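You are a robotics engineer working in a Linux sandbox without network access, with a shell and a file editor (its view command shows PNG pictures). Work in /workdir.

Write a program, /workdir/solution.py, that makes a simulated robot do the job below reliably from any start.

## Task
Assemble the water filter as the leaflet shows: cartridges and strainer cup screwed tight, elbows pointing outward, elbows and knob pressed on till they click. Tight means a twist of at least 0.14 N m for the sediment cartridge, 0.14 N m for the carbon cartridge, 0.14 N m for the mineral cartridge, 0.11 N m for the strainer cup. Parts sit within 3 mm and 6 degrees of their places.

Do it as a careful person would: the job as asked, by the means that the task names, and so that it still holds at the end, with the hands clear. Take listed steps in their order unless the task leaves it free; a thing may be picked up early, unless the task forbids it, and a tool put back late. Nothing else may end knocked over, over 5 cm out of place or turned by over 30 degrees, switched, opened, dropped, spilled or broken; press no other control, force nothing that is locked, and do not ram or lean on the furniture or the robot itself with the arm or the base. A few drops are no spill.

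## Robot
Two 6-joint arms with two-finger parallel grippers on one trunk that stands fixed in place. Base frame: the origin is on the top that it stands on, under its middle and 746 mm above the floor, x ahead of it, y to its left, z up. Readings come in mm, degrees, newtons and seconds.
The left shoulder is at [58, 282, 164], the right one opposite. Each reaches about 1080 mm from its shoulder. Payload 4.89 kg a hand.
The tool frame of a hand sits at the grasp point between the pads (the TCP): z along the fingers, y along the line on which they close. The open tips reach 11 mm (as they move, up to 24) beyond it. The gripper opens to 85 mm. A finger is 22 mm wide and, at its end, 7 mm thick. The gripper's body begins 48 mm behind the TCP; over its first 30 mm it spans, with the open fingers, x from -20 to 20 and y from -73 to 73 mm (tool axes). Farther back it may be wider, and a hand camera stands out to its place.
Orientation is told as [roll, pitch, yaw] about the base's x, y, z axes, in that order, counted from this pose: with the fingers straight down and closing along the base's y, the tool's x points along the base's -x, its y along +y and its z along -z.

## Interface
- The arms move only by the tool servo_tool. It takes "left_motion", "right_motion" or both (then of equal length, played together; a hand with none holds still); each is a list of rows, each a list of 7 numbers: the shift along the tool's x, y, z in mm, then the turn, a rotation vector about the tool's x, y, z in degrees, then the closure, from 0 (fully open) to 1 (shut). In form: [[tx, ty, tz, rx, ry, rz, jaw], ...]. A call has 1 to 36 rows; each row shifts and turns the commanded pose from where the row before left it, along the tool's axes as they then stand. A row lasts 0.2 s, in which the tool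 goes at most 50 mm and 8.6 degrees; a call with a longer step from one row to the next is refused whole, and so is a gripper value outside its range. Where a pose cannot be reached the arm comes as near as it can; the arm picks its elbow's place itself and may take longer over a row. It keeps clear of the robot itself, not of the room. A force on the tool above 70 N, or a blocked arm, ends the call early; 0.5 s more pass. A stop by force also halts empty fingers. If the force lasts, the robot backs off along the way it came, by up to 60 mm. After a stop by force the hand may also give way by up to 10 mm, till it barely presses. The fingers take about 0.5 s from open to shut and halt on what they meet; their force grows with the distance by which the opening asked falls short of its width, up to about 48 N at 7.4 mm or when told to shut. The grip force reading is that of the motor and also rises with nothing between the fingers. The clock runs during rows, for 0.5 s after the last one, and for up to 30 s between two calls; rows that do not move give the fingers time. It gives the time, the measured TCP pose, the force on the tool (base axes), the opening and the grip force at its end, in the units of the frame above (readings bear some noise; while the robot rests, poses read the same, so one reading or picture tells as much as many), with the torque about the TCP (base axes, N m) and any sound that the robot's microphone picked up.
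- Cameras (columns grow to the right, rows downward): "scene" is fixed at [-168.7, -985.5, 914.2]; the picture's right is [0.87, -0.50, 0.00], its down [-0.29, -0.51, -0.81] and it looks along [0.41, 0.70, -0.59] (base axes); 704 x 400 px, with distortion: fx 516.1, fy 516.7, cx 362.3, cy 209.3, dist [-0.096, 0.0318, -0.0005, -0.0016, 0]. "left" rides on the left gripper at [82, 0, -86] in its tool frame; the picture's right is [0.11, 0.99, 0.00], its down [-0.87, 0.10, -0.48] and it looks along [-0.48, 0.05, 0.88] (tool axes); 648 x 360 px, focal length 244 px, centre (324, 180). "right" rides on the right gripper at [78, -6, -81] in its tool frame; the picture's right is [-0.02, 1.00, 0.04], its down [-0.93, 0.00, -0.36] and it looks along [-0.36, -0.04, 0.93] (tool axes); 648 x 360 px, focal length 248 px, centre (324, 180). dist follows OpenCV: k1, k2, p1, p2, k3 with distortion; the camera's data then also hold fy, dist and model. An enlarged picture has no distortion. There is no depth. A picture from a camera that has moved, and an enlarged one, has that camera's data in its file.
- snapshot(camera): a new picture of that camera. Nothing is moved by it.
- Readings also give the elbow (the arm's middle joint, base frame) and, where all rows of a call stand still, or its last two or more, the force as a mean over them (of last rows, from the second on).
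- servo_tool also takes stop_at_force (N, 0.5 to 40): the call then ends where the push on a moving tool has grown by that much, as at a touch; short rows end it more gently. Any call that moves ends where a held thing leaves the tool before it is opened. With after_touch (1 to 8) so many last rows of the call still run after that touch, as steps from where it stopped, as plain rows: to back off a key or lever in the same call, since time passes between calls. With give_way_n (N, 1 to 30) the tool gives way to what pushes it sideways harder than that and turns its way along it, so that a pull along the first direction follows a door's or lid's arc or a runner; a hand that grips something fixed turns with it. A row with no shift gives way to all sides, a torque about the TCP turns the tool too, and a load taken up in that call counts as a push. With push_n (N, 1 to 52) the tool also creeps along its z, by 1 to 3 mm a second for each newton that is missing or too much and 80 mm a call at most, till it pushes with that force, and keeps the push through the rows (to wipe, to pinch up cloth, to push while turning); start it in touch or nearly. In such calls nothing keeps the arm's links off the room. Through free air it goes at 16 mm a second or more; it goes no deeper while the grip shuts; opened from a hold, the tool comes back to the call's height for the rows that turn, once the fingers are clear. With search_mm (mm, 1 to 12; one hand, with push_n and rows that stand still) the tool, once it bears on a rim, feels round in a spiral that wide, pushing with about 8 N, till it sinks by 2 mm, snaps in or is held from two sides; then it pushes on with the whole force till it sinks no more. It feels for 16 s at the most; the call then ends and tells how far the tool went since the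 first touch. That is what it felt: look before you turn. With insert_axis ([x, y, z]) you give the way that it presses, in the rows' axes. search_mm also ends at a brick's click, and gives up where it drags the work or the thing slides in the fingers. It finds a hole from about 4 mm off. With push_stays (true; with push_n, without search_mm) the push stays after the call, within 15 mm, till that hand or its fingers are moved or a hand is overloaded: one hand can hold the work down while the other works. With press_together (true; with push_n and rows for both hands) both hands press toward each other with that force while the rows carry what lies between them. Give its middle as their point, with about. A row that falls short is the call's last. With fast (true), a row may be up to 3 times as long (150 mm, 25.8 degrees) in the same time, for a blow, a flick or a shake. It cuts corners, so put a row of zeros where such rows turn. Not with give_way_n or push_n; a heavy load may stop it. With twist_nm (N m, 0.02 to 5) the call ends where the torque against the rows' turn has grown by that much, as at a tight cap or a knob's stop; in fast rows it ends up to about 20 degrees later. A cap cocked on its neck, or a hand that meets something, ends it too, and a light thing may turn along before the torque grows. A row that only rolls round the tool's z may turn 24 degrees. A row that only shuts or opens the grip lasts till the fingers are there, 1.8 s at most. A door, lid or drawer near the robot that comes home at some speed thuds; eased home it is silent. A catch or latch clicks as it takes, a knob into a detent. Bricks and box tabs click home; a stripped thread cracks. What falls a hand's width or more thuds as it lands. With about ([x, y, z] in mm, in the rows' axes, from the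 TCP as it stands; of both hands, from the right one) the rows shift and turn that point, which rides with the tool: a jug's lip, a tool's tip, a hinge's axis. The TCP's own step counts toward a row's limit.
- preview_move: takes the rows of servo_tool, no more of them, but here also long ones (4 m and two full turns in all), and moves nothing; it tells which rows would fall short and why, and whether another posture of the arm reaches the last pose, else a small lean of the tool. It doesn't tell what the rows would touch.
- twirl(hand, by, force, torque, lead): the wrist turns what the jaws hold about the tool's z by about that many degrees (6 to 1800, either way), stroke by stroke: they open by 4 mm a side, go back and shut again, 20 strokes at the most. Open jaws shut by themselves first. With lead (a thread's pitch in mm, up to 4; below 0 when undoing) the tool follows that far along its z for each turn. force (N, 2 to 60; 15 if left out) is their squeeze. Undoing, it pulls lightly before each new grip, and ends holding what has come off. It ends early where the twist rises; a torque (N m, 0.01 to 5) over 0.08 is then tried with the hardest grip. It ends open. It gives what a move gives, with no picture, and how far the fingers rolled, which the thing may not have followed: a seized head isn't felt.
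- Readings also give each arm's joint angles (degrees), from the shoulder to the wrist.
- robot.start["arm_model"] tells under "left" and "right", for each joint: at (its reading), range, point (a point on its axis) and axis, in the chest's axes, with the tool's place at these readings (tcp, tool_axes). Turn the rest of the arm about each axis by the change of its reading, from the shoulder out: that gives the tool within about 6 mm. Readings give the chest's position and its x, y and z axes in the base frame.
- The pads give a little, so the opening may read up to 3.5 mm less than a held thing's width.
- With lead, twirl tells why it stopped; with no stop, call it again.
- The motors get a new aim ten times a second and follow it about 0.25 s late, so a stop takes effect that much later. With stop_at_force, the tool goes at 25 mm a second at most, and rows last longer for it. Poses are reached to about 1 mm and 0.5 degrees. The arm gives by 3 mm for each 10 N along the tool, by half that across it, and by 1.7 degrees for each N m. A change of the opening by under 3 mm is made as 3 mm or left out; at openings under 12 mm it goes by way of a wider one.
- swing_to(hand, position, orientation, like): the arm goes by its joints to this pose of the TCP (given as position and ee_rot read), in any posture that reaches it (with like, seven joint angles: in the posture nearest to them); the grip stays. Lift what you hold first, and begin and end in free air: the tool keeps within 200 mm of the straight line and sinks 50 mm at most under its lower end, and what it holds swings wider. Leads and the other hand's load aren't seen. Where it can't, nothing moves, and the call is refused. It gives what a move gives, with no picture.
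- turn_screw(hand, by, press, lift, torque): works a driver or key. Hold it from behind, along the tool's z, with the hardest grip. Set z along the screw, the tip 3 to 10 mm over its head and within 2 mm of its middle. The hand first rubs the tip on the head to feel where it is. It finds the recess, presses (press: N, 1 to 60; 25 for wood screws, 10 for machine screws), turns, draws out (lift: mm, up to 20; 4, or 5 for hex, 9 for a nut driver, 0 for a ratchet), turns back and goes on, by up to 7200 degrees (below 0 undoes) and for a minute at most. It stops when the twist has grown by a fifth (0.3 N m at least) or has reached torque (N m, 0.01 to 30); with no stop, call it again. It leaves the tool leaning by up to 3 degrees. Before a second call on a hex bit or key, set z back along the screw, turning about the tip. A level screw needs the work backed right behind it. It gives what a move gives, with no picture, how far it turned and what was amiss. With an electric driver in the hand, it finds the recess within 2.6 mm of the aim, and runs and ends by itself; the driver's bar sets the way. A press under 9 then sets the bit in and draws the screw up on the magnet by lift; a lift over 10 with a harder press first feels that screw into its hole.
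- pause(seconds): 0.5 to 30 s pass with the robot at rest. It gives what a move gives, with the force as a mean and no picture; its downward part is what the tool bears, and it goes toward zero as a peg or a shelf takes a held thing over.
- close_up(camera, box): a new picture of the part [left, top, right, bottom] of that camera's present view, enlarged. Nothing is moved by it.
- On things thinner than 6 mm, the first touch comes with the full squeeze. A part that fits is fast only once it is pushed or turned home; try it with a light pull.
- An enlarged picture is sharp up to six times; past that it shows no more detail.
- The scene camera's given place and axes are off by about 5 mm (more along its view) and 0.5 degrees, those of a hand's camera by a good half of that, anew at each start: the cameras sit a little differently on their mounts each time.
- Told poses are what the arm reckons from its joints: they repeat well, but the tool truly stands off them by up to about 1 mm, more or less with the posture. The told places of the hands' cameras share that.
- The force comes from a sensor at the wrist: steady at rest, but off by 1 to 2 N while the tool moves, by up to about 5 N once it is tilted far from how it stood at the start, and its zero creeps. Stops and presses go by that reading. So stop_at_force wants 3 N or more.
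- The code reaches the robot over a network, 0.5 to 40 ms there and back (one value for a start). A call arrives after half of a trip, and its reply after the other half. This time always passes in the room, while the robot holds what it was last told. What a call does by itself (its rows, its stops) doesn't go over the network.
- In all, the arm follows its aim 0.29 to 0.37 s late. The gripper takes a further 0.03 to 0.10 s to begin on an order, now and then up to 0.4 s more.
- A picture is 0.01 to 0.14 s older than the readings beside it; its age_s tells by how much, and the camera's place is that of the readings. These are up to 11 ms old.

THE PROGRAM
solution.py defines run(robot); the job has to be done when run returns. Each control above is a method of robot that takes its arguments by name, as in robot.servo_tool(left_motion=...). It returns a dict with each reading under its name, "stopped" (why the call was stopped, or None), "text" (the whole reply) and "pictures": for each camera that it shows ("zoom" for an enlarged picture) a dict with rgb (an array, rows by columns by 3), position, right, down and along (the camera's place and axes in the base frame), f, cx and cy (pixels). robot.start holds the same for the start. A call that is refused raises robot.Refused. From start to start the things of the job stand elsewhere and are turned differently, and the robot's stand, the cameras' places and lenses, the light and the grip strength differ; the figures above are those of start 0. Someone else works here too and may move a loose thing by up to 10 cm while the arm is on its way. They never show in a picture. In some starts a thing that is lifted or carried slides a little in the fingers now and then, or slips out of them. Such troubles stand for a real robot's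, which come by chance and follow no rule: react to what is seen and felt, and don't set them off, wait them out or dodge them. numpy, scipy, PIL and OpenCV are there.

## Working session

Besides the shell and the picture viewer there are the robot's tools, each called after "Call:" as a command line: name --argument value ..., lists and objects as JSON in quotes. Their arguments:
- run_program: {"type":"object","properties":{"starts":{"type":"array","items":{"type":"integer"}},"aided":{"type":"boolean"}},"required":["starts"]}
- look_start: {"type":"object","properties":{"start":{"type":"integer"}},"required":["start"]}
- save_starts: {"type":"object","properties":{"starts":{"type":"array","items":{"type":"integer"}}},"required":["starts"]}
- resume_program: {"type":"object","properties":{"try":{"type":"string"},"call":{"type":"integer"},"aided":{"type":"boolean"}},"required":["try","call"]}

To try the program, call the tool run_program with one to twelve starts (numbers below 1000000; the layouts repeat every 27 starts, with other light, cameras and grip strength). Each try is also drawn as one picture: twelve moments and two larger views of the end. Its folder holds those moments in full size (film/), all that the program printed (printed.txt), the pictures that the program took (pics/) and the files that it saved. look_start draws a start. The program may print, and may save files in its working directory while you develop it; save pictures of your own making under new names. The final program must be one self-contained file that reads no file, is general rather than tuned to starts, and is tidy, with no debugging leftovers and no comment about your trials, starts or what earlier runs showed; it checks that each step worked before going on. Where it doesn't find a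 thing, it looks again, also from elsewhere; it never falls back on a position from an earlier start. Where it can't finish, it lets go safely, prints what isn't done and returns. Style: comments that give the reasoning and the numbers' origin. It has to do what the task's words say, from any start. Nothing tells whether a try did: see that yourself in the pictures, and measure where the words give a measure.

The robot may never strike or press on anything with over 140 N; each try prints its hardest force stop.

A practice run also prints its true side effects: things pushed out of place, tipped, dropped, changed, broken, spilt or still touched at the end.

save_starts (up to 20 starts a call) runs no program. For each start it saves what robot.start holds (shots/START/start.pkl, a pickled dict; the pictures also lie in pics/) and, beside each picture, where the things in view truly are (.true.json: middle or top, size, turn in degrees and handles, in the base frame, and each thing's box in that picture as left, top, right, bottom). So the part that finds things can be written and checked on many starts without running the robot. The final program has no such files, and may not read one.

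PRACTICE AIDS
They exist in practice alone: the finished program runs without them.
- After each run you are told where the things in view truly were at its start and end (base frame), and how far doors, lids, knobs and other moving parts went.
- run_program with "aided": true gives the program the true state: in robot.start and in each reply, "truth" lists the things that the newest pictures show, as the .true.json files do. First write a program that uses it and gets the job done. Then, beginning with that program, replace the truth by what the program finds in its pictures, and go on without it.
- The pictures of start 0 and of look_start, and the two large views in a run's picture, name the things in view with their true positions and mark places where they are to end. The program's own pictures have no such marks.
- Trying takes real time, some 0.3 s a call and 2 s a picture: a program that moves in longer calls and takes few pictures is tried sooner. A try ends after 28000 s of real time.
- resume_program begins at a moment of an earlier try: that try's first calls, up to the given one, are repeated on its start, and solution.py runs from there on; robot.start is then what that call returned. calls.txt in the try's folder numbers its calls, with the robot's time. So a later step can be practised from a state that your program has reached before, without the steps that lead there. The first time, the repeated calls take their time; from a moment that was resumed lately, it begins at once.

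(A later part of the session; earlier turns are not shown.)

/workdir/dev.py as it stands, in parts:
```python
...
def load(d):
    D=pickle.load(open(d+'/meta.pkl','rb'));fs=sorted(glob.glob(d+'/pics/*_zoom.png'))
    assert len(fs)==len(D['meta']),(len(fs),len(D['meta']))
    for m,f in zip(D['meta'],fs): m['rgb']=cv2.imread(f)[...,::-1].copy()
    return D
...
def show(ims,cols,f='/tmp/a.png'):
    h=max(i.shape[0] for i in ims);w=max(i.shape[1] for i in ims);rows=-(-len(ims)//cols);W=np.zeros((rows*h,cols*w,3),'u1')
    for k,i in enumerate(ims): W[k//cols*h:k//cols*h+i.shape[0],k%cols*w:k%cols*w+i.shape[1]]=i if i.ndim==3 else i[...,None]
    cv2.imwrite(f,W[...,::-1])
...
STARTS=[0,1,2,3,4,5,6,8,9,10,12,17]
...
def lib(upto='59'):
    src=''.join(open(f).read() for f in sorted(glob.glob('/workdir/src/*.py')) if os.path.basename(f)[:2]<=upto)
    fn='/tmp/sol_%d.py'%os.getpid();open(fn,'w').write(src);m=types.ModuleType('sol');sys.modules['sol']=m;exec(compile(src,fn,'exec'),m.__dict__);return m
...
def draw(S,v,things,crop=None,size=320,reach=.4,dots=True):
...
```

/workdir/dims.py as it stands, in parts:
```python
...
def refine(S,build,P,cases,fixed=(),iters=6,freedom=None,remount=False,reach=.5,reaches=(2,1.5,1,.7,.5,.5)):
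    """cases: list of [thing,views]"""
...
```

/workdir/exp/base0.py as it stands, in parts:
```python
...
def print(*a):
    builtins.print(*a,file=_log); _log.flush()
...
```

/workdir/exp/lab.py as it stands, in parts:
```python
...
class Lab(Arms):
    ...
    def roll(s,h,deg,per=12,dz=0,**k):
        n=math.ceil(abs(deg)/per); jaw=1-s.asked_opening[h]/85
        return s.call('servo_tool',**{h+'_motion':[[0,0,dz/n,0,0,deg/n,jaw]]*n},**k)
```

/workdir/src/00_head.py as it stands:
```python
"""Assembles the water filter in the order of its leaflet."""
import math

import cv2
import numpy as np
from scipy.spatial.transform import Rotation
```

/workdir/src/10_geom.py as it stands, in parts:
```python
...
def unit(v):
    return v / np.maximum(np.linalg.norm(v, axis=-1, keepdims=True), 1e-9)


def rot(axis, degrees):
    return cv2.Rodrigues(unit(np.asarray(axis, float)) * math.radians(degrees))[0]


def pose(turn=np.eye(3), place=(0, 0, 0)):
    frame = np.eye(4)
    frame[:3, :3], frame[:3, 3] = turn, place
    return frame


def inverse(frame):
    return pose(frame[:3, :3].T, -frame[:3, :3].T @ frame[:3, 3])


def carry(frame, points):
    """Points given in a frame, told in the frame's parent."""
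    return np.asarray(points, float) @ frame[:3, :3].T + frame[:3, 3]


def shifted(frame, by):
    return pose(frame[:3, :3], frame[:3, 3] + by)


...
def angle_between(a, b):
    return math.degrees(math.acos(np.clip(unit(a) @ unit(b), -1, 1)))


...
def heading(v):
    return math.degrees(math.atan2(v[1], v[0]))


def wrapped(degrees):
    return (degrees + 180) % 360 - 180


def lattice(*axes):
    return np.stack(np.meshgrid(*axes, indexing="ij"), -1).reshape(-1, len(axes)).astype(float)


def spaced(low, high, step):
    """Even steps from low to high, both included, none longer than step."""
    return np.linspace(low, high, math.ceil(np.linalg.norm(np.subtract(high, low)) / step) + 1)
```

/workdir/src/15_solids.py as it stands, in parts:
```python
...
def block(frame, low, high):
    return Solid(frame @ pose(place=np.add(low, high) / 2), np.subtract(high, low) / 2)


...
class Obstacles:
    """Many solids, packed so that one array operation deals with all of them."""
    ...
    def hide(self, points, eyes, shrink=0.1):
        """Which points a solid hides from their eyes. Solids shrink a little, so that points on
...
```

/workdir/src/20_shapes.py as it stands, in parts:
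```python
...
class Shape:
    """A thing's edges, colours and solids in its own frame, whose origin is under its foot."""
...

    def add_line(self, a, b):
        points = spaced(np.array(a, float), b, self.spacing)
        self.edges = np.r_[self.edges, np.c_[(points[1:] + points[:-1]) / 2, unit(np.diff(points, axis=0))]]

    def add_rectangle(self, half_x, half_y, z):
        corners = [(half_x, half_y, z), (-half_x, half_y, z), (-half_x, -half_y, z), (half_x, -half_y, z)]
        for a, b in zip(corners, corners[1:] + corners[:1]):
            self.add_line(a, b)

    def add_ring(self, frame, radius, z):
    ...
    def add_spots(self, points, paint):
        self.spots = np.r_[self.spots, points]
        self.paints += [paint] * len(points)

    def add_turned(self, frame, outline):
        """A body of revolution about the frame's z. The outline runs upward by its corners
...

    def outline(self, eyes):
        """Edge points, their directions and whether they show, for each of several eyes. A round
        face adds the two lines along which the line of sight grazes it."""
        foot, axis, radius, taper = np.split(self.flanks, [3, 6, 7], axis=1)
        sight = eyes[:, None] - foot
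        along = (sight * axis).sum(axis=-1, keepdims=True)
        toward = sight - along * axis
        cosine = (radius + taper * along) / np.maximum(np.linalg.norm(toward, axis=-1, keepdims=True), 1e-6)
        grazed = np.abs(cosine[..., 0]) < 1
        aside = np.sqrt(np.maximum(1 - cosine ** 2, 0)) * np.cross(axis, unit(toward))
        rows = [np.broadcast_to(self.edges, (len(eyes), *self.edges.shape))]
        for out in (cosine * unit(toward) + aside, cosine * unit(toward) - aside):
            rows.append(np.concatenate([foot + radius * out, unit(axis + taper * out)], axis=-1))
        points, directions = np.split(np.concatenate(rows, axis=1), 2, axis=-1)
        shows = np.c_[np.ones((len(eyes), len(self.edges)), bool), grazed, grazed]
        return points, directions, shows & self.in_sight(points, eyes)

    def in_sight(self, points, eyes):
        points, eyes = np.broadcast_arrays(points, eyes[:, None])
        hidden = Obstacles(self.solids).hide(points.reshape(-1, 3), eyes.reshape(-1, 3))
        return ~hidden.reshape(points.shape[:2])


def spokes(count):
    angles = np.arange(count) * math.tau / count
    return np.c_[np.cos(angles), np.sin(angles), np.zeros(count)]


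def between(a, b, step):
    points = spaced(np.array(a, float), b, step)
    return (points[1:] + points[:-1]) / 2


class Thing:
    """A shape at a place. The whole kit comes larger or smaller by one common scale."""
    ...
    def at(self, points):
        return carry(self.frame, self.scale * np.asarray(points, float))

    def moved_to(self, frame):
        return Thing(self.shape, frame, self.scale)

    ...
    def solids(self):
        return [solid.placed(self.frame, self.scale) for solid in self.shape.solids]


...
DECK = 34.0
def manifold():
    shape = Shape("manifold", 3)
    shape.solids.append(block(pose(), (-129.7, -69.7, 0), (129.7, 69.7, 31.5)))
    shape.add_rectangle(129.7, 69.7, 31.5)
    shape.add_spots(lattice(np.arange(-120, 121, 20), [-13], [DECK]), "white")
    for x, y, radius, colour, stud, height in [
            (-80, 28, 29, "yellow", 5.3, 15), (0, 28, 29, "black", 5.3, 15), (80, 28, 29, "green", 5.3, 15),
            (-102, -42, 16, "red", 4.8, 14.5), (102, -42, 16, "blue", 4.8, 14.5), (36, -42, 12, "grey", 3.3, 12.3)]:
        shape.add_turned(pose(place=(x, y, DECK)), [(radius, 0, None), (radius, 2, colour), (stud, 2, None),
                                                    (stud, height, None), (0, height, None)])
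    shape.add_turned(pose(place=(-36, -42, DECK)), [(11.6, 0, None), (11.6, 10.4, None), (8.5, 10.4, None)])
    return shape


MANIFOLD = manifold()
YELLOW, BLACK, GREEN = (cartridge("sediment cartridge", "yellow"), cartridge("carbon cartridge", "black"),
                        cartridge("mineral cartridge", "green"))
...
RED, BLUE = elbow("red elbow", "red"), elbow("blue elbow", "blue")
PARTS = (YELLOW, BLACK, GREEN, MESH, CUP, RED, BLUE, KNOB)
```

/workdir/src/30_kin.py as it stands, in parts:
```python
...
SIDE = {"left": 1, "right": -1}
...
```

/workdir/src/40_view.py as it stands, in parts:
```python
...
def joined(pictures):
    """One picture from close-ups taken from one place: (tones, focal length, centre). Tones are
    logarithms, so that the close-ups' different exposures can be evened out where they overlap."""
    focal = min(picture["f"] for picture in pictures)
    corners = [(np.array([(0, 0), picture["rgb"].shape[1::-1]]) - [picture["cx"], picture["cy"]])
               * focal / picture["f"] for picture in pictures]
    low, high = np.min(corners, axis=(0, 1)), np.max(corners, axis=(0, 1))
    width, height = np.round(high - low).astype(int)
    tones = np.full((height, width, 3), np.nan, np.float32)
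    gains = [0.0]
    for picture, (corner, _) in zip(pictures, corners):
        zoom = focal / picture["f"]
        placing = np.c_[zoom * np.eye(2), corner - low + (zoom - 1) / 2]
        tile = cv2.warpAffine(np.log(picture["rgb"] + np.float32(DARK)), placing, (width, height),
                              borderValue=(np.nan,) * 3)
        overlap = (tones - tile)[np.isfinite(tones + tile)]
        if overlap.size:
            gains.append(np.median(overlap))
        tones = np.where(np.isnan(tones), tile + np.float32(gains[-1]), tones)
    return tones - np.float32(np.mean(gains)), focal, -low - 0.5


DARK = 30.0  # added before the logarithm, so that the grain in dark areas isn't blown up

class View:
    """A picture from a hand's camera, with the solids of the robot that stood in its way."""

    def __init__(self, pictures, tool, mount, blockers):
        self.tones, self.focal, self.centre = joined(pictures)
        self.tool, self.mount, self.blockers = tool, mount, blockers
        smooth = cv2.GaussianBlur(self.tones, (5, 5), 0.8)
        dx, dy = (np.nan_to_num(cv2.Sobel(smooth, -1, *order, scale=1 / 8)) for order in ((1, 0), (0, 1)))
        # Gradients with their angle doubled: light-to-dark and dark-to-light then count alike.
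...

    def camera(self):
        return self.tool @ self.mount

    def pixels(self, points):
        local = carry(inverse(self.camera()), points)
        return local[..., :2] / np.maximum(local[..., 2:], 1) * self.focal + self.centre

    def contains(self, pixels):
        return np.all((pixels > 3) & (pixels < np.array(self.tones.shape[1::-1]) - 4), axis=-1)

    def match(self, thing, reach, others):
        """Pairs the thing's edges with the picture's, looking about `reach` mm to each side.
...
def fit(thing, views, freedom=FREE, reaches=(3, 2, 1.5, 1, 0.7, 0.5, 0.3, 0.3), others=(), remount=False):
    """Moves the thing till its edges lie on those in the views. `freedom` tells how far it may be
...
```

View /tmp/a.png

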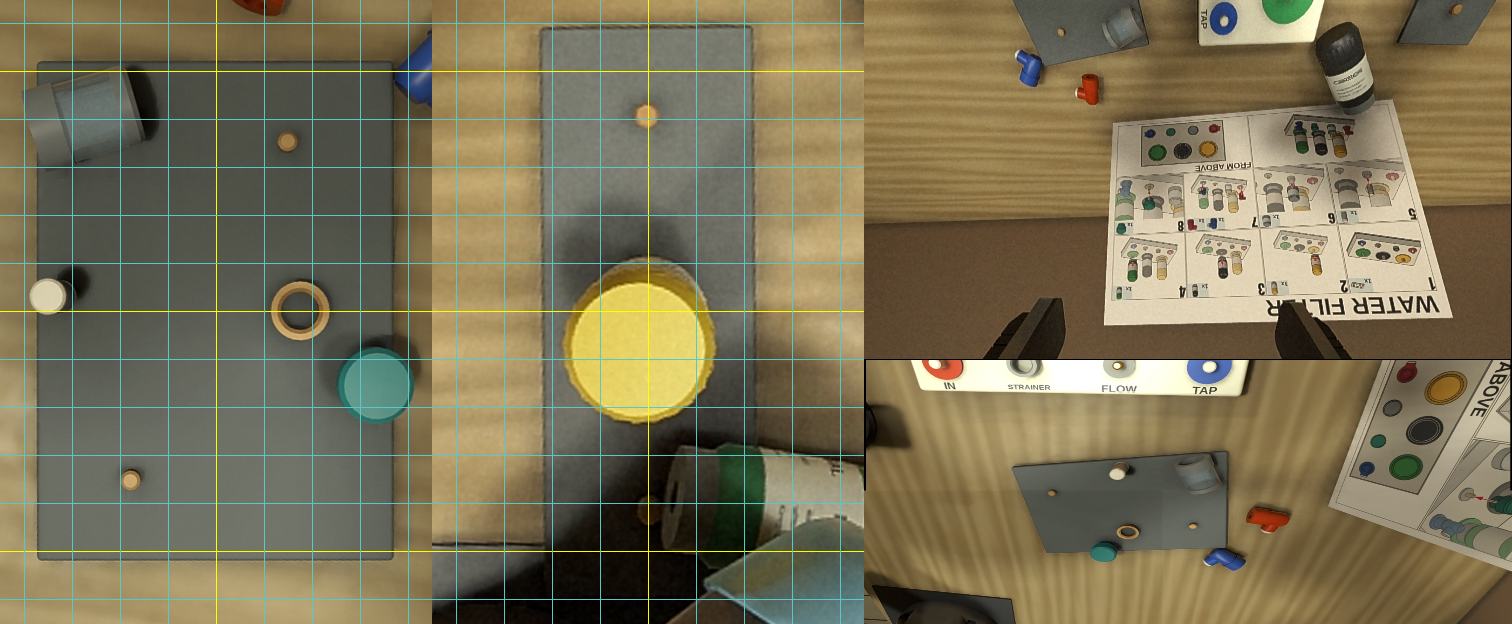

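```bash
cd /workdir && python3 - <<'EOF'
s=open('src/20_shapes.py').read()
s=s.replace('''MANIFOLD = manifold()
''','''def board(name, half_x, half_y, pegs):
    shape = Shape(name, 4)
    shape.solids.append(block(pose(), (-half_x, -half_y, 0), (half_x, half_y, BOARD_TOP)))
    shape.add_rectangle(half_x, half_y, BOARD_TOP)
    shape.add_spots(lattice(spaced(8 - half_x, half_x - 8, 25), spaced(8 - half_y, half_y - 8, 25), [BOARD_TOP]), "grey")
    for x, y, radius in pegs:
        shape.add_turned(pose(place=(x, y, BOARD_TOP)), [(radius, 0, None), (radius, 7, None), (0, 7, None)])
    return shape


def leaflet():
    shape = Shape("leaflet", 6)
    sheet = pose(rot(X, 55))
    for a, b in [((-210, 0), (210, 0)), ((-210, 0), (-210, 320)), ((210, 0), (210, 320)), ((-210, 320), (210, 320))]:
        shape.add_line(carry(sheet, [*a, 4]), carry(sheet, [*b, 4]))
    shape.add_spots(carry(sheet, lattice(spaced(-200, 200, 25), [10, 150, 310], [4])), "grey")
    shape.solids += [block(sheet, (-210, 0, -100), (210, 320, 4)), block(pose(), (-210, 150, 0), (210, 190, 200))]
    return shape


BOARD_TOP = 10.0
MANIFOLD, LEAFLET = manifold(), leaflet()
BOARDS = (board("cartridge board", 45, 120, [(0, -80, 4.5), (0, 0, 4.5), (0, 80, 4.5)]),
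          board("fittings board", 75, 105, [(30, 70, 4), (-35, -70, 4), (35, 0, 12)]))
''')
open('src/20_shapes.py','w').write(s)
s=open('src/40_view.py').read()
s=s.replace('''        overlap = (tones - tile)[np.isfinite(tones + tile)]
        if overlap.size:
            gains.append(np.median(overlap))
        tones = np.where(np.isnan(tones), tile + np.float32(gains[-1]), tones)
    return tones - np.float32(np.mean(gains)), focal, -low - 0.5
''','''        overlap = (tones - tile)[np.isfinite(tones + tile)[..., 0]]
        if overlap.size:
            gains.append(np.median(overlap, axis=0))
        tones = np.where(np.isnan(tones), tile + gains[-1], tones)
    return tones - np.mean(gains, axis=0), focal, -low - 0.5
''').replace("gains = [0.0]","gains = [np.zeros(3, np.float32)]")
s=s.replace('''    def camera(self):''','''        self.paints = paint_evidence(np.exp(smooth) - np.float32(DARK))
        self.charts = {}

    def chart(self, cell):
        """Evidence for edges of eight directions, then for each paint, in cells of so many pixels.
        Where edges run every way, as in print, none of them counts."""
        if cell not in self.charts:
            length = np.linalg.norm(self.slopes, axis=2)
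            steep = np.array([cv2.dilate(2 * self.slopes @ way[:2].astype(np.float32) - length,
                                         np.ones((2 * cell + 1,) * 2, np.uint8))[::cell, ::cell]
                              for way in spokes(8)]).clip(0)
            edges = steep ** 2 / (steep ** 2 + 1)
            chart = np.r_[edges - np.maximum(edges.mean(axis=0), CHANCE), self.paints[:, ::cell, ::cell]]
            chart[:, np.isnan(self.tones[::cell, ::cell, 0])] = 0
            self.charts[cell] = np.pad(np.round(100 * chart).astype(np.int8), ((0, 0), (1, 1), (1, 1)))
        return self.charts[cell]

    def camera(self):''',1)
s=s.replace('''class View:''','''CHANCE = 0.3  # how well a wrongly placed edge matches on average
HUES = {"red": (358, 22), "yellow": (44, 18), "green": (130, 42), "teal": (168, 36), "blue": (220, 24)}
PAINTS = [*HUES, "grey", "white", "black"]


def paint_evidence(rgb):
    """For each paint, how much each pixel speaks for (above zero) or against it. The limits are
    wide because light and colour cast vary; the edges decide, paints only tell like shapes apart."""
    def rising(values, low, high):
        return np.clip((values - low) / (high - low), 0, 1)

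    hue, saturation, value = cv2.split(cv2.cvtColor(np.nan_to_num(rgb).clip(0), cv2.COLOR_RGB2HSV))
    vivid, pale = rising(saturation, 0.15, 0.35), rising(saturation * value / (value + 15), 0.5, 0.25)
    coloured = [vivid * rising(np.abs(wrapped(hue - middle)), spread + 8, spread - 8) - 0.4
                for middle, spread in HUES.values()]
    plain = [pale, pale * rising(value, 50, 110), rising(value, 150, 70) * pale]
    return np.array(coloured + [0.7 * (paint - 0.7) for paint in plain], np.float16)


class View:''')
s+='''

def sweep(thing, frames, shifts, views, step, samples):
    """The evidence for the thing in each of the frames (rows), shifted by each shift (columns)."""
    shape, axes, places = thing.shape, frames[:, :3, :3], frames[:, :3, 3]
    paints = np.array([8 + PAINTS.index(paint) for paint in shape.paints])
    scores = np.zeros((len(frames), len(shifts)), np.float32)
    # Within a patch of the table the thing shows much the same outline.
    patches = np.unique((shifts - shifts.min(axis=0)) // 130, axis=0, return_inverse=True)[1].ravel()
    for view, patch in itertools.product(views, np.unique(patches)):
        camera, here = view.camera(), shifts[patches == patch]
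        sight = camera[:3, 3] - here.mean(axis=0)
        cell = max(1, round(0.5 * step * view.focal / camera[2, 3]))
        chart = view.chart(cell)
        eyes = np.einsum("fi,fij->fj", sight - places, axes) / thing.scale
        points, directions, shows = shape.outline(eyes)
        shows = np.c_[shows, shape.in_sight(shape.spots, eyes)]
        points = np.concatenate([points, np.broadcast_to(shape.spots, (len(frames), *shape.spots.shape))], axis=1)
        to_camera = axes.transpose(0, 2, 1) @ camera[:3, :3]
        points = thing.scale * points @ to_camera + ((places - sight) @ camera[:3, :3])[:, None]
        across = np.cross(points[:, :directions.shape[1]], directions @ to_camera)
        layers = np.c_[np.round(np.arctan2(across[..., 1], across[..., 0]) * 8 / math.pi).astype(int) % 8,
                       np.tile(paints, (len(frames), 1))]
        # An even pick of what shows, weighted to stand for all of it.
        counts = shows.sum(axis=1)
        picks = np.take_along_axis(np.argsort(~shows, axis=1, kind="stable"),
                                   (np.outer(counts, np.arange(samples) + 0.5) / samples).astype(int), 1)
        lens = np.array([[view.focal, 0, view.centre[0] + 1.5 * cell], [0, view.focal, view.centre[1] + 1.5 * cell], [0, 0, cell]])
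        moves = (lens @ camera[:3, :3].T @ (here - here.mean(axis=0)).T).astype(np.float32)
        for row, pick in enumerate(picks):
            u, v, depth = (lens @ points[row, pick].T).astype(np.float32)[:, :, None] + moves[:, None]
            cells = ((v / depth).clip(0, chart.shape[1] - 1).astype(np.int32) * chart.shape[2]
                     + (u / depth).clip(0, chart.shape[2] - 1).astype(np.int32))
            found = chart.take(cells + layers[row, pick, None] * chart[0].size)
            scores[row, patches == patch] += found.sum(axis=0, dtype=np.int32) * counts[row] / samples
    return scores


def candidates(thing, turns, spots, views, step, count):
    """The likeliest placings of the thing, turned in one of these ways and resting on one of these
    spots, which lie `step` apart. A quick first pass leaves few spots for the thorough one."""
    frames = []
    for turn in turns:
        tipped = thing.moved_to(pose(turn))
        frames.append(pose(turn, -np.r_[tipped.middle()[:2], tipped.at(thing.shape.corners()).min(axis=0)[2]]))
    frames = np.array(frames)
    if len(spots) > 1500:
        spots = spots[np.argsort(-sweep(thing, frames, spots, views, step, 24).max(axis=0))[:1500]]
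    scores = sweep(thing, frames, spots, views, step, 120)
    alike = np.einsum("aij,bij->ab", frames[:, :3, :3], frames[:, :3, :3]) > 1 + 2 * math.cos(math.radians(35))
    for _ in range(count):
        row, column = np.unravel_index(scores.argmax(), scores.shape)
        yield thing.moved_to(shifted(frames[row], spots[column]))
        scores[np.ix_(alike[row], np.linalg.norm(spots - spots[column], axis=1) < 3 * step)] = -np.inf


def agreement(thing, views, others=()):
    """The evidence for a fitted thing: in all, and per sample that shows."""
    evidence = [np.zeros(1)]
    layers = np.array([PAINTS.index(paint) for paint in thing.shape.paints])
    for view in views:
        eye = view.camera()[:3, 3]
        spots = thing.at(thing.shape.spots)
        shows = (view.contains(view.pixels(spots))
                 & ~Obstacles(view.blockers + thing.solids() + list(others)).hide(spots, eye))
        u, v = view.pixels(spots[shows]).round().astype(int).T
        evidence += [view.match(thing, 0.5, list(others))[3] - CHANCE, view.paints[layers[shows], v, u]]
    evidence = np.concatenate(evidence)
    return evidence.sum(), evidence.mean()
'''
open('src/40_view.py','w').write(s)
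s=open('src/20_shapes.py').read()
s=s.replace('''    def outline(self, eyes):''','''    def corners(self):
        """Points that span the shape."""
        return np.r_[self.edges[:, :3], np.zeros((1, 3))]

    def outline(self, eyes):''')
open('src/20_shapes.py','w').write(s)
EOF
sed -i 's/^import math/import itertools\nimport math/' src/00_head.py
cat > t4.py <<'EOF'
from dev import *
S=lib();from sol import *
for s in STARTS:
    D=load('runs/011_start%d'%s);t=D['truth']['filter manifold'];M=D['mount']['left'].copy();t0=time.time()
    V=[view(S,D,'left',k,M) for k in('over','leaf')];R=[]
    for sc in(.95,1.04):
        for c in candidates(Thing(MANIFOLD,pose(),sc),[rot(Z,a) for a in range(0,360,4)],lattice(np.arange(120,520,7),np.arange(-220,300,7),[-5]),V[:1],7,2):
            f=fit(c,V[:1],(5,5,0,0,0,3,.03),(5,4,3,2,2,1,1));R.append((agreement(f,V[:1]),f))
    R.sort(key=lambda r:-r[0][0]);f=R[0][1]
    print(s,f.frame[:2,3]-t['centre'][:2],round(wrapped(heading(f.frame[:3,0])-t['yaw']),1),round(f.scale*264-t['size'][0]),np.array([r[0][1] for r in R]),round(time.time()-t0,1),end=' | ');t0=time.time();R=[]
    for c in candidates(Thing(LEAFLET,pose(),1),[rot(Z,a) for a in range(-120,-59,2)],lattice(np.arange(330,650,7),np.arange(-260,360,7),[-5]),V,7,4):
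        f=fit(c,V,(5,5,3,0,0,3,0),(5,4,3,2,2,1,1));R.append((agreement(f,V),f))
    R.sort(key=lambda r:-r[0][0]);f=R[0][1];t=D['truth']['water filter leaflet']
    print(carry(inverse(f.frame),t['centre']),round(wrapped(heading(f.frame[:3,0])-t['yaw']),1),np.array([r[0][1] for r in R]),round(time.time()-t0,1))
EOF
python3 t4.py
```

```text
0 [ 3.44 -5.42] -0.3 1 [ 0.54  0.54  0.02 -0.14] 6.3 | [  1.52  88.41 131.22] -0.2 [ 0.15  0.13  0.1  -0.03] 0.3
1 [ 1.61 -7.29] 0.0 3 [ 0.53  0.53  0.14 -0.12] 6.0 | [-11.69  87.29 135.36] 0.3 [ 0.19  0.15 -0.01 -0.07] 0.3
2 [ 1.94 -0.95] 0.1 1 [ 0.53  0.53  0.1  -0.  ] 6.1 | [  0.21  91.82 132.26] 0.7 [ 0.06  0.02  0.02 -0.02] 0.3
3 [-2.08 -4.43] -0.1 1 [0.53 0.53 0.01 0.01] 6.3 | [ -7.9   94.69 128.94] -0.6 [ 0.19  0.15 -0.03 -0.07] 0.3
4 [-3.86 -4.28] -0.2 2 [ 0.55  0.55  0.03 -0.02] 6.5 | [ -6.05  96.45 127.92] -0.2 [0.24 0.1  0.02 0.01] 0.3
5 [-2.19 -0.88] -0.2 -4 [ 0.58  0.05 -0.01 -0.11] 6.0 | [ -1.61  94.9  127.68] -0.5 [ 0.2   0.03  0.01 -0.04] 0.3
6 [-0.83 -6.72] -0.5 2 [ 0.54  0.54 -0.02 -0.12] 6.2 | [ -1.48  95.24 128.85] 0.1 [ 0.09  0.03 -0.04 -0.05] 0.3
8 [ 2.95 -2.32] -0.4 -3 [ 0.56  0.56  0.03 -0.06] 6.2 | [ -2.89  91.23 126.85] 0.2 [ 0.2   0.17  0.14 -0.04] 0.3
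9 [ 1.54 -3.54] -0.0 -1 [ 0.53  0.53  0.02 -0.02] 6.0 | [  0.11 100.92 137.95] -4.9 [0.06 0.05 0.03 0.02] 0.3
10 [ 1.61 -0.68] 0.1 -3 [ 0.55  0.02 -0.02 -0.18] 6.2 | [ -0.58  93.09 130.35] -0.6 [ 0.08  0.04  0.01 -0.01] 0.3
12 [-5.31  0.21] -0.5 2 [0.5  0.19 0.02 0.01] 6.3 | [  1.31  99.82 126.56] 0.0 [0.24 0.13 0.05 0.  ] 0.3
17 [ 2.65 -0.82] -0.1 -2 [ 0.53  0.05 -0.14 -0.1 ] 6.3 | [ -1.88  92.29 124.  ] 0.2 [ 0.14  0.06  0.   -0.  ] 0.3
```

```bash
cd /workdir && cat >> dev.py <<'EOF'
def calibrated(S,s):
    D=load('runs/011_start%d'%s);f='/tmp/cal%d.pkl'%s
    if not os.path.exists(f):
        t=D['truth']['filter manifold'];out={}
        for h in S.HANDS:
            M=D['mount'][h].copy();V=[view(S,D,h,'cal%d'%k,M) for k in range(7)]
            T=S.Thing(S.MANIFOLD,S.pose(S.rot(S.Z,t['yaw']),[*t['centre'][:2],t['foot_top_z'][0]]),t['size'][0]/264)
            F=S.fit(T,V,(5,5,5,0,0,3,.03),(5,5,4,4,3,3,2,2,1.5,1,1,.7,.5,.5),remount=True);out[h]=(M,F.frame,F.scale)
        pickle.dump(out,open(f,'wb'))
    out=pickle.load(open(f,'rb'));D['told']=D['mount'];D['mount']={h:out[h][0] for h in out};D['man']=S.Thing(S.MANIFOLD,*out['left'][1:]);return D
EOF
cat > t5.py <<'EOF'
from dims import *
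S=lib();from sol import *
def build(P):
    globals().update(P);sh=Shape('l',6);sh.solids.append(block(pose(),(0,0,-50),(1,1,-49)))
    c=[(-w,0,z0),(w,0,z0),(w,y1,z1),(-w,y1,z1)]
    for a,b in zip(c,c[1:]+c[:1]):sh.add_line(a,b)
    return sh
P=dict(w=210,z0=2,y1=185,z1=264);cases=[];ims=[]
for s in STARTS[:8]:
    D=calibrated(S,s);t=D['truth']['water filter leaflet'];R=rot(Z,t['yaw'])
    V=[view(S,D,h,k,D['mount'][h]) for h,k in(('left','leaf'),('left','over'),('left','scan0'),('left','scan2'),('right','scan0'),('right','scan2'),('right','cal3'))]
    T=Thing(build(P),pose(R,np.r_[t['centre'][:2],D['man'].frame[2,3]]-R[:,1]*96),1);cases.append([fit(T,V,FLAT,(8,6,4)),V,t])
refine(S,build,P,cases,freedom=FLAT,reach=2,reaches=(5,4,3,2))
for c in cases:print(carry(inverse(c[0].frame),c[2]['centre']),end='')
show([draw(S,c[1][0],[c[0]],reach=1) for c in cases[:4]],2)
EOF
python3 t5.py
```

```text
0 0.859 {'w': 209.58, 'z0': 3.5, 'y1': 186.5, 'z1': 262.7}
5 0.805 {'w': 209.86, 'z0': 7.98, 'y1': 192.2, 'z1': 259.07}
[  0.16  96.81 132.94][  0.73  96.88 131.98][  0.68  97.5  131.83][  0.19  98.04 131.7 ][  0.42  96.81 131.96][  0.14  96.76 131.52][  1.48  97.46 131.9 ][ -0.6   97.83 132.42]
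```

View /tmp/a.png

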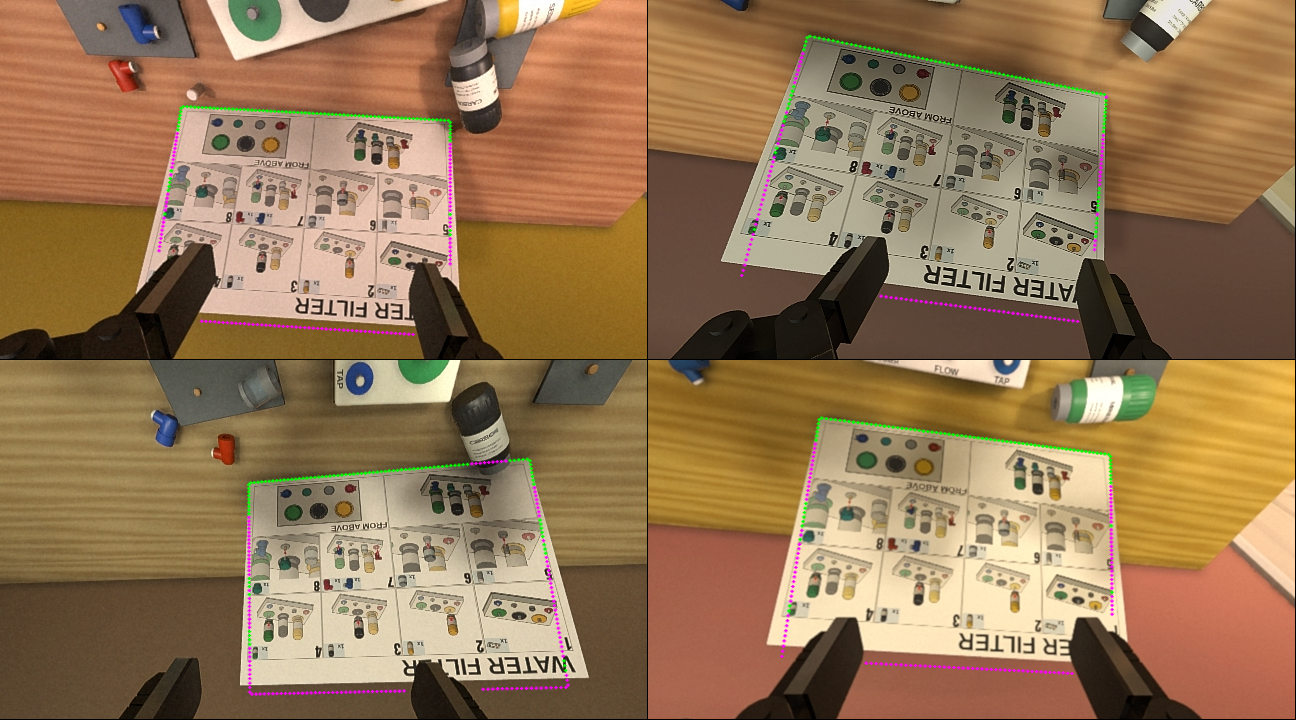

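```bash
cd /workdir && sed -i 's/P=dict(w=210,z0=2,y1=185,z1=264)/P=dict(w=210,z0=8,y1=148,z1=265)/' t5.py && python3 t5.py && python3 - <<'EOF'
s=open('src/20_shapes.py').read()
a=s.index('def leaflet');b=s.index('BOARD_TOP = ')
s=s[:a]+'''def leaflet():
    """An A3 sheet that leans back by 30 degrees on a stand."""
    shape, sheet = Shape("leaflet", 6), pose(rot(X, 60), (0, 74.2, 136.6))
    shape.add_rectangle(sheet, 210, 148.5, 10)
    shape.add_spots(carry(sheet, lattice(spaced(-200, 200, 25), [-140, 0, 140], [0])), "grey")
    shape.solids += [block(pose(), (-210, front, 0), (210, 195, 1.7 * front)) for front in range(20, 141, 30)]
    return shape


'''+s[b:]
s=s.replace('''    def add_rectangle(self, half_x, half_y, z):
        corners = [(half_x, half_y, z), (-half_x, half_y, z), (-half_x, -half_y, z), (half_x, -half_y, z)]
        for a, b in zip(corners, corners[1:] + corners[:1]):
            self.add_line(a, b)
''','''    def add_rectangle(self, frame, half_x, half_y, thickness):
        """A slab whose top face lies round the frame's origin."""
        self.solids.append(block(frame, (-half_x, -half_y, -thickness), (half_x, half_y, 0)))
        corners = carry(frame, np.array([(1, 1, 0), (-1, 1, 0), (-1, -1, 0), (1, -1, 0)]) * [half_x, half_y, 0])
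        for a, b in zip(corners, np.roll(corners, 1, axis=0)):
            self.edges = np.r_[self.edges, [[*point, *unit(b - a)] for point in between(a, b, self.spacing)]]
''')
a=s.index('    def add_line');b=s.index('    def add_rectangle');s=s[:a]+s[b:]
s=s.replace('''    shape.solids.append(block(pose(), (-129.7, -69.7, 0), (129.7, 69.7, 31.5)))
    shape.add_rectangle(129.7, 69.7, 31.5)
''','''    shape.add_rectangle(pose(place=31.5 * Z), 129.7, 69.7, 31.5)
    shape.solids.append(block(pose(), (-126, -66, 0), (126, 66, DECK)))
''').replace('''    shape.solids.append(block(pose(), (-half_x, -half_y, 0), (half_x, half_y, BOARD_TOP)))
    shape.add_rectangle(half_x, half_y, BOARD_TOP)
''','''    shape.add_rectangle(pose(place=BOARD_TOP * Z), half_x, half_y, BOARD_TOP)
''').replace('add_rectangle','add_slab')
open('src/20_shapes.py','w').write(s)
EOF
cat > t6.py <<'EOF'
from dev import *
S=lib();from sol import *
def rests(shape):
    step=10 if shape in(YELLOW,BLACK,GREEN) else 15
    yaws=[rot(Z,a) for a in range(0,360,step)]
    if shape in(RED,BLUE): return yaws[::2]+[y@rot(Y,94)@rot(Z,r) for y in yaws for r in(-82,82)]
    return [np.eye(3),rot(Y,180)]+[y@rot(Y,90) for y in yaws]
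ims=[];out={}
for s in [int(a) for a in sys.argv[1:]] or STARTS:
    D=calibrated(S,s);man=D['man'];z=man.frame[2,3];print('start',s)
    for h,bd,parts in(('left',BOARDS[0],PARTS[:3]),('right',BOARDS[1],PARTS[3:])):
        V=[view(S,D,h,'scan%d'%k,D['mount'][h]) for k in range(3)];y=man.frame[1,3]+SIDE[h]*225;t0=time.time();R=[]
        for c in candidates(Thing(bd,pose(),man.scale),[rot(Z,a) for a in range(0,360,4)],lattice(np.arange(120,500,7),np.arange(y-130,y+130,7),[z]),V,7,4):
            f=fit(c,V,FLAT,(5,4,3,2,1,1));R.append((agreement(f,V),f))
        R.sort(key=lambda r:-r[0][0]);f=R[0][1];t=D['truth'][bd.name];out[s,bd.name]=f.frame
        print('  ',bd.name[:6],f.middle()-t['centre'],round(wrapped(heading(f.frame[:3,0])-t['yaw']),1),np.array([r[0][1] for r in R]),round(time.time()-t0,1))
        for sh in parts:
            t0=time.time();R=[];st=5 if h=='left' else 3;t=D['truth'][sh.name]
            for k,c in enumerate(candidates(Thing(sh,pose(),man.scale),rests(sh),lattice(np.arange(20,570,st),np.arange(y-210,y+210,st),[z,z+10*man.scale]),V,st,12)):
                f=fit(c,V);R.append((agreement(f,V),f,k))
            R.sort(key=lambda r:-r[0][0]);f=R[0][1];e=f.middle()-t['centre'];out[s,sh.name]=f.frame
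            far=[r[0] for r in R if np.linalg.norm(r[1].middle()-f.middle())>25][:1];alt=[r[0] for r in R if angle_between(r[1].frame[:3,2],f.frame[:3,2])>20 and np.linalg.norm(r[1].middle()-f.middle())<25][:1]
            print('  ',sh.name[:6],e.round(1),round(angle_between(f.frame[:3,2],Z)-t['tilt']),'k',R[0][2],np.array(R[0][0]),'alt',np.ravel(alt),'far',np.ravel(far),round(time.time()-t0,1),flush=True)
            ims.append(draw(S,V[2],[f],1.3,200))
show(ims,8);pickle.dump(out,open('/tmp/fits%s.pkl'%sys.argv[1],'wb'))
EOF
python3 t6.py 0 1 5 6
```

```text
0 0.938 {'w': 209.93, 'z0': 6.5, 'y1': 149.5, 'z1': 265.0}
5 0.937 {'w': 209.99, 'z0': 5.05, 'y1': 150.71, 'z1': 264.89}
[  0.57  95.84 132.94][ -0.33  96.2  131.98][  0.42  96.55 131.83][ -0.75  97.28 131.7 ][  0.19  95.84 131.96][ -0.81  95.81 131.52][  0.97  96.43 131.9 ][ -0.01  97.02 132.42]start 0
   cartri [ 0.75 -0.73 -0.12] 180.0 [-0.01 -0.02 -0.06 -0.07] 0.7
   sedime [-0.3  0.2 -0.2] 0 k 0 [176.05   0.23] alt [14.2   0.02] far [90.18  0.11] 1.3
   carbon [0.7 0.1 0.5] 0 k 2 [118.17   0.15] alt [-17.77  -0.02] far [56.1   0.07] 1.3
   minera [ 0.7 -0.1  0.8] 1 k 0 [107.64   0.15] alt [-0.84 -0.  ] far [66.85  0.08] 1.2
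   fittin [ 0.6   0.72 -0.12] 0.6 [ 0.2   0.05 -0.03 -0.04] 0.8
   mesh s [0.2 1.3 0.3] 2 k 1 [63.99  0.13] alt [] far [52.17  0.12] 1.1
   strain [0.4 0.1 0.8] -1 k 6 [178.53   0.23] alt [] far [149.54   0.18] 1.3
   red el [ 1.5 -4.8  1.4] -1 k 1 [228.33   0.33] alt [61.29  0.1 ] far [] 2.1
   blue e [ 0.3 -4.9  1.6] -1 k 0 [197.35   0.31] alt [58.17  0.09] far [-17.92  -0.03] 2.3
   flow k [0.8 0.  0.3] 0 k 1 [222.91   0.44] alt [88.08  0.16] far [-16.86  -0.03] 1.2
start 1
   cartri [ 2.19 -1.35  0.08] 179.4 [ 0.02  0.02 -0.01 -0.01] 0.7
   sedime [ 0.3 -0.5  0.9] 1 k 0 [212.13   0.29] alt [85.59  0.12] far [142.02   0.18] 1.4
   carbon [-0.8 -0.3 -0.7] 0 k 0 [159.27   0.2 ] alt [13.33  0.02] far [72.76  0.1 ] 1.3
   minera [ 0.6  0.3 -0.8] 3 k 2 [128.19   0.16] alt [18.15  0.02] far [107.64   0.14] 1.3
   fittin [ 0.93 -0.33  0.08] 0.0 [ 0.2   0.08 -0.1  -0.11] 0.8
   mesh s [-0.1 -0.3 -0.2] 1 k 0 [174.35   0.37] alt [159.48   0.36] far [20.03  0.04] 1.2
   strain [-0.6 -0.8  1.4] -2 k 1 [202.03   0.26] alt [10.36  0.01] far [31.69  0.04] 1.2
   red el [-5.  -2.3  1.5] -2 k 0 [216.65   0.34] alt [45.46  0.08] far [] 2.2
   blue e [ 5.4 -2.6  1.1] -3 k 0 [162.97   0.24] alt [20.97  0.03] far [] 2.2
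   flow k [ 0.2 -0.7 -0. ] 1 k 1 [211.67   0.42] alt [80.78  0.15] far [-65.78  -0.12] 1.1
start 5
   cartri [0.07 0.25 0.76] -0.7 [0.15 0.15 0.01 0.  ] 0.6
   sedime [-0.5 -0.   0.7] 2 k 0 [247.66   0.32] alt [57.25  0.07] far [184.55   0.23] 1.3
   carbon [ 0.2 -0.4  1.2] 2 k 0 [211.45   0.26] alt [13.31  0.02] far [122.96   0.15] 1.3
   minera [ 0.4 -0.3  0.7] 3 k 0 [208.86   0.25] alt [45.82  0.06] far [143.07   0.18] 1.2
   fittin [ 0.57 -0.19  0.76] -0.1 [ 0.22  0.06 -0.03 -0.04] 0.8
   mesh s [ 0.6 -0.3  0.2] 0 k 0 [152.84   0.32] alt [145.24   0.33] far [41.65  0.09] 1.1
   strain [-0.6 -0.5  0.2] -2 k 4 [204.84   0.34] alt [76.59  0.09] far [86.18  0.1 ] 1.1
   red el [3.  4.  0.9] -2 k 3 [258.21   0.42] alt [21.87  0.03] far [] 2.1
   blue e [-2.4  3.9  2.1] -2 k 1 [209.51   0.31] alt [69.23  0.1 ] far [-4.33 -0.01] 2.2
   flow k [ 0.1 -0.4  1. ] 1 k 0 [220.87   0.43] alt [95.68  0.17] far [-0.12 -0.  ] 1.1
start 6
   cartri [-0.07  0.16  0.09] 0.2 [0.17 0.17 0.05 0.04] 0.6
   sedime [ 0.2 -0.1  3.6] 0 k 0 [203.69   0.3 ] alt [77.09  0.12] far [130.15   0.16] 1.4
   carbon [-0.5  0.7  0.2] 1 k 1 [153.5    0.19] alt [-8.9  -0.01] far [150.81   0.18] 1.3
   minera [ 0.8  0.8 -0.2] 3 k 0 [195.6    0.24] alt [27.8   0.03] far [86.43  0.11] 1.2
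   fittin [-0.97 -0.13  0.09] 0.1 [ 0.26  0.1  -0.02 -0.03] 0.7
   mesh s [-0.2 -0.5 -0.5] 1 k 0 [194.86   0.41] alt [178.87   0.41] far [64.26  0.13] 1.0
   strain [-0.6 -0.2  0.6] 0 k 0 [229.7    0.29] alt [16.97  0.02] far [31.3   0.04] 1.2
   red el [-5.6  2.5  0.5] -1 k 0 [251.88   0.4 ] alt [27.21  0.04] far [] 2.0
   blue e [ 2.7 -4.4  0.7] -1 k 9 [208.18   0.32] alt [7.3  0.01] far [9.56 0.01] 2.0
   flow k [-0.1  0.1  0.9] 0 k 3 [214.97   0.42] alt [89.11  0.16] far [-24.09  -0.05] 1.0
```

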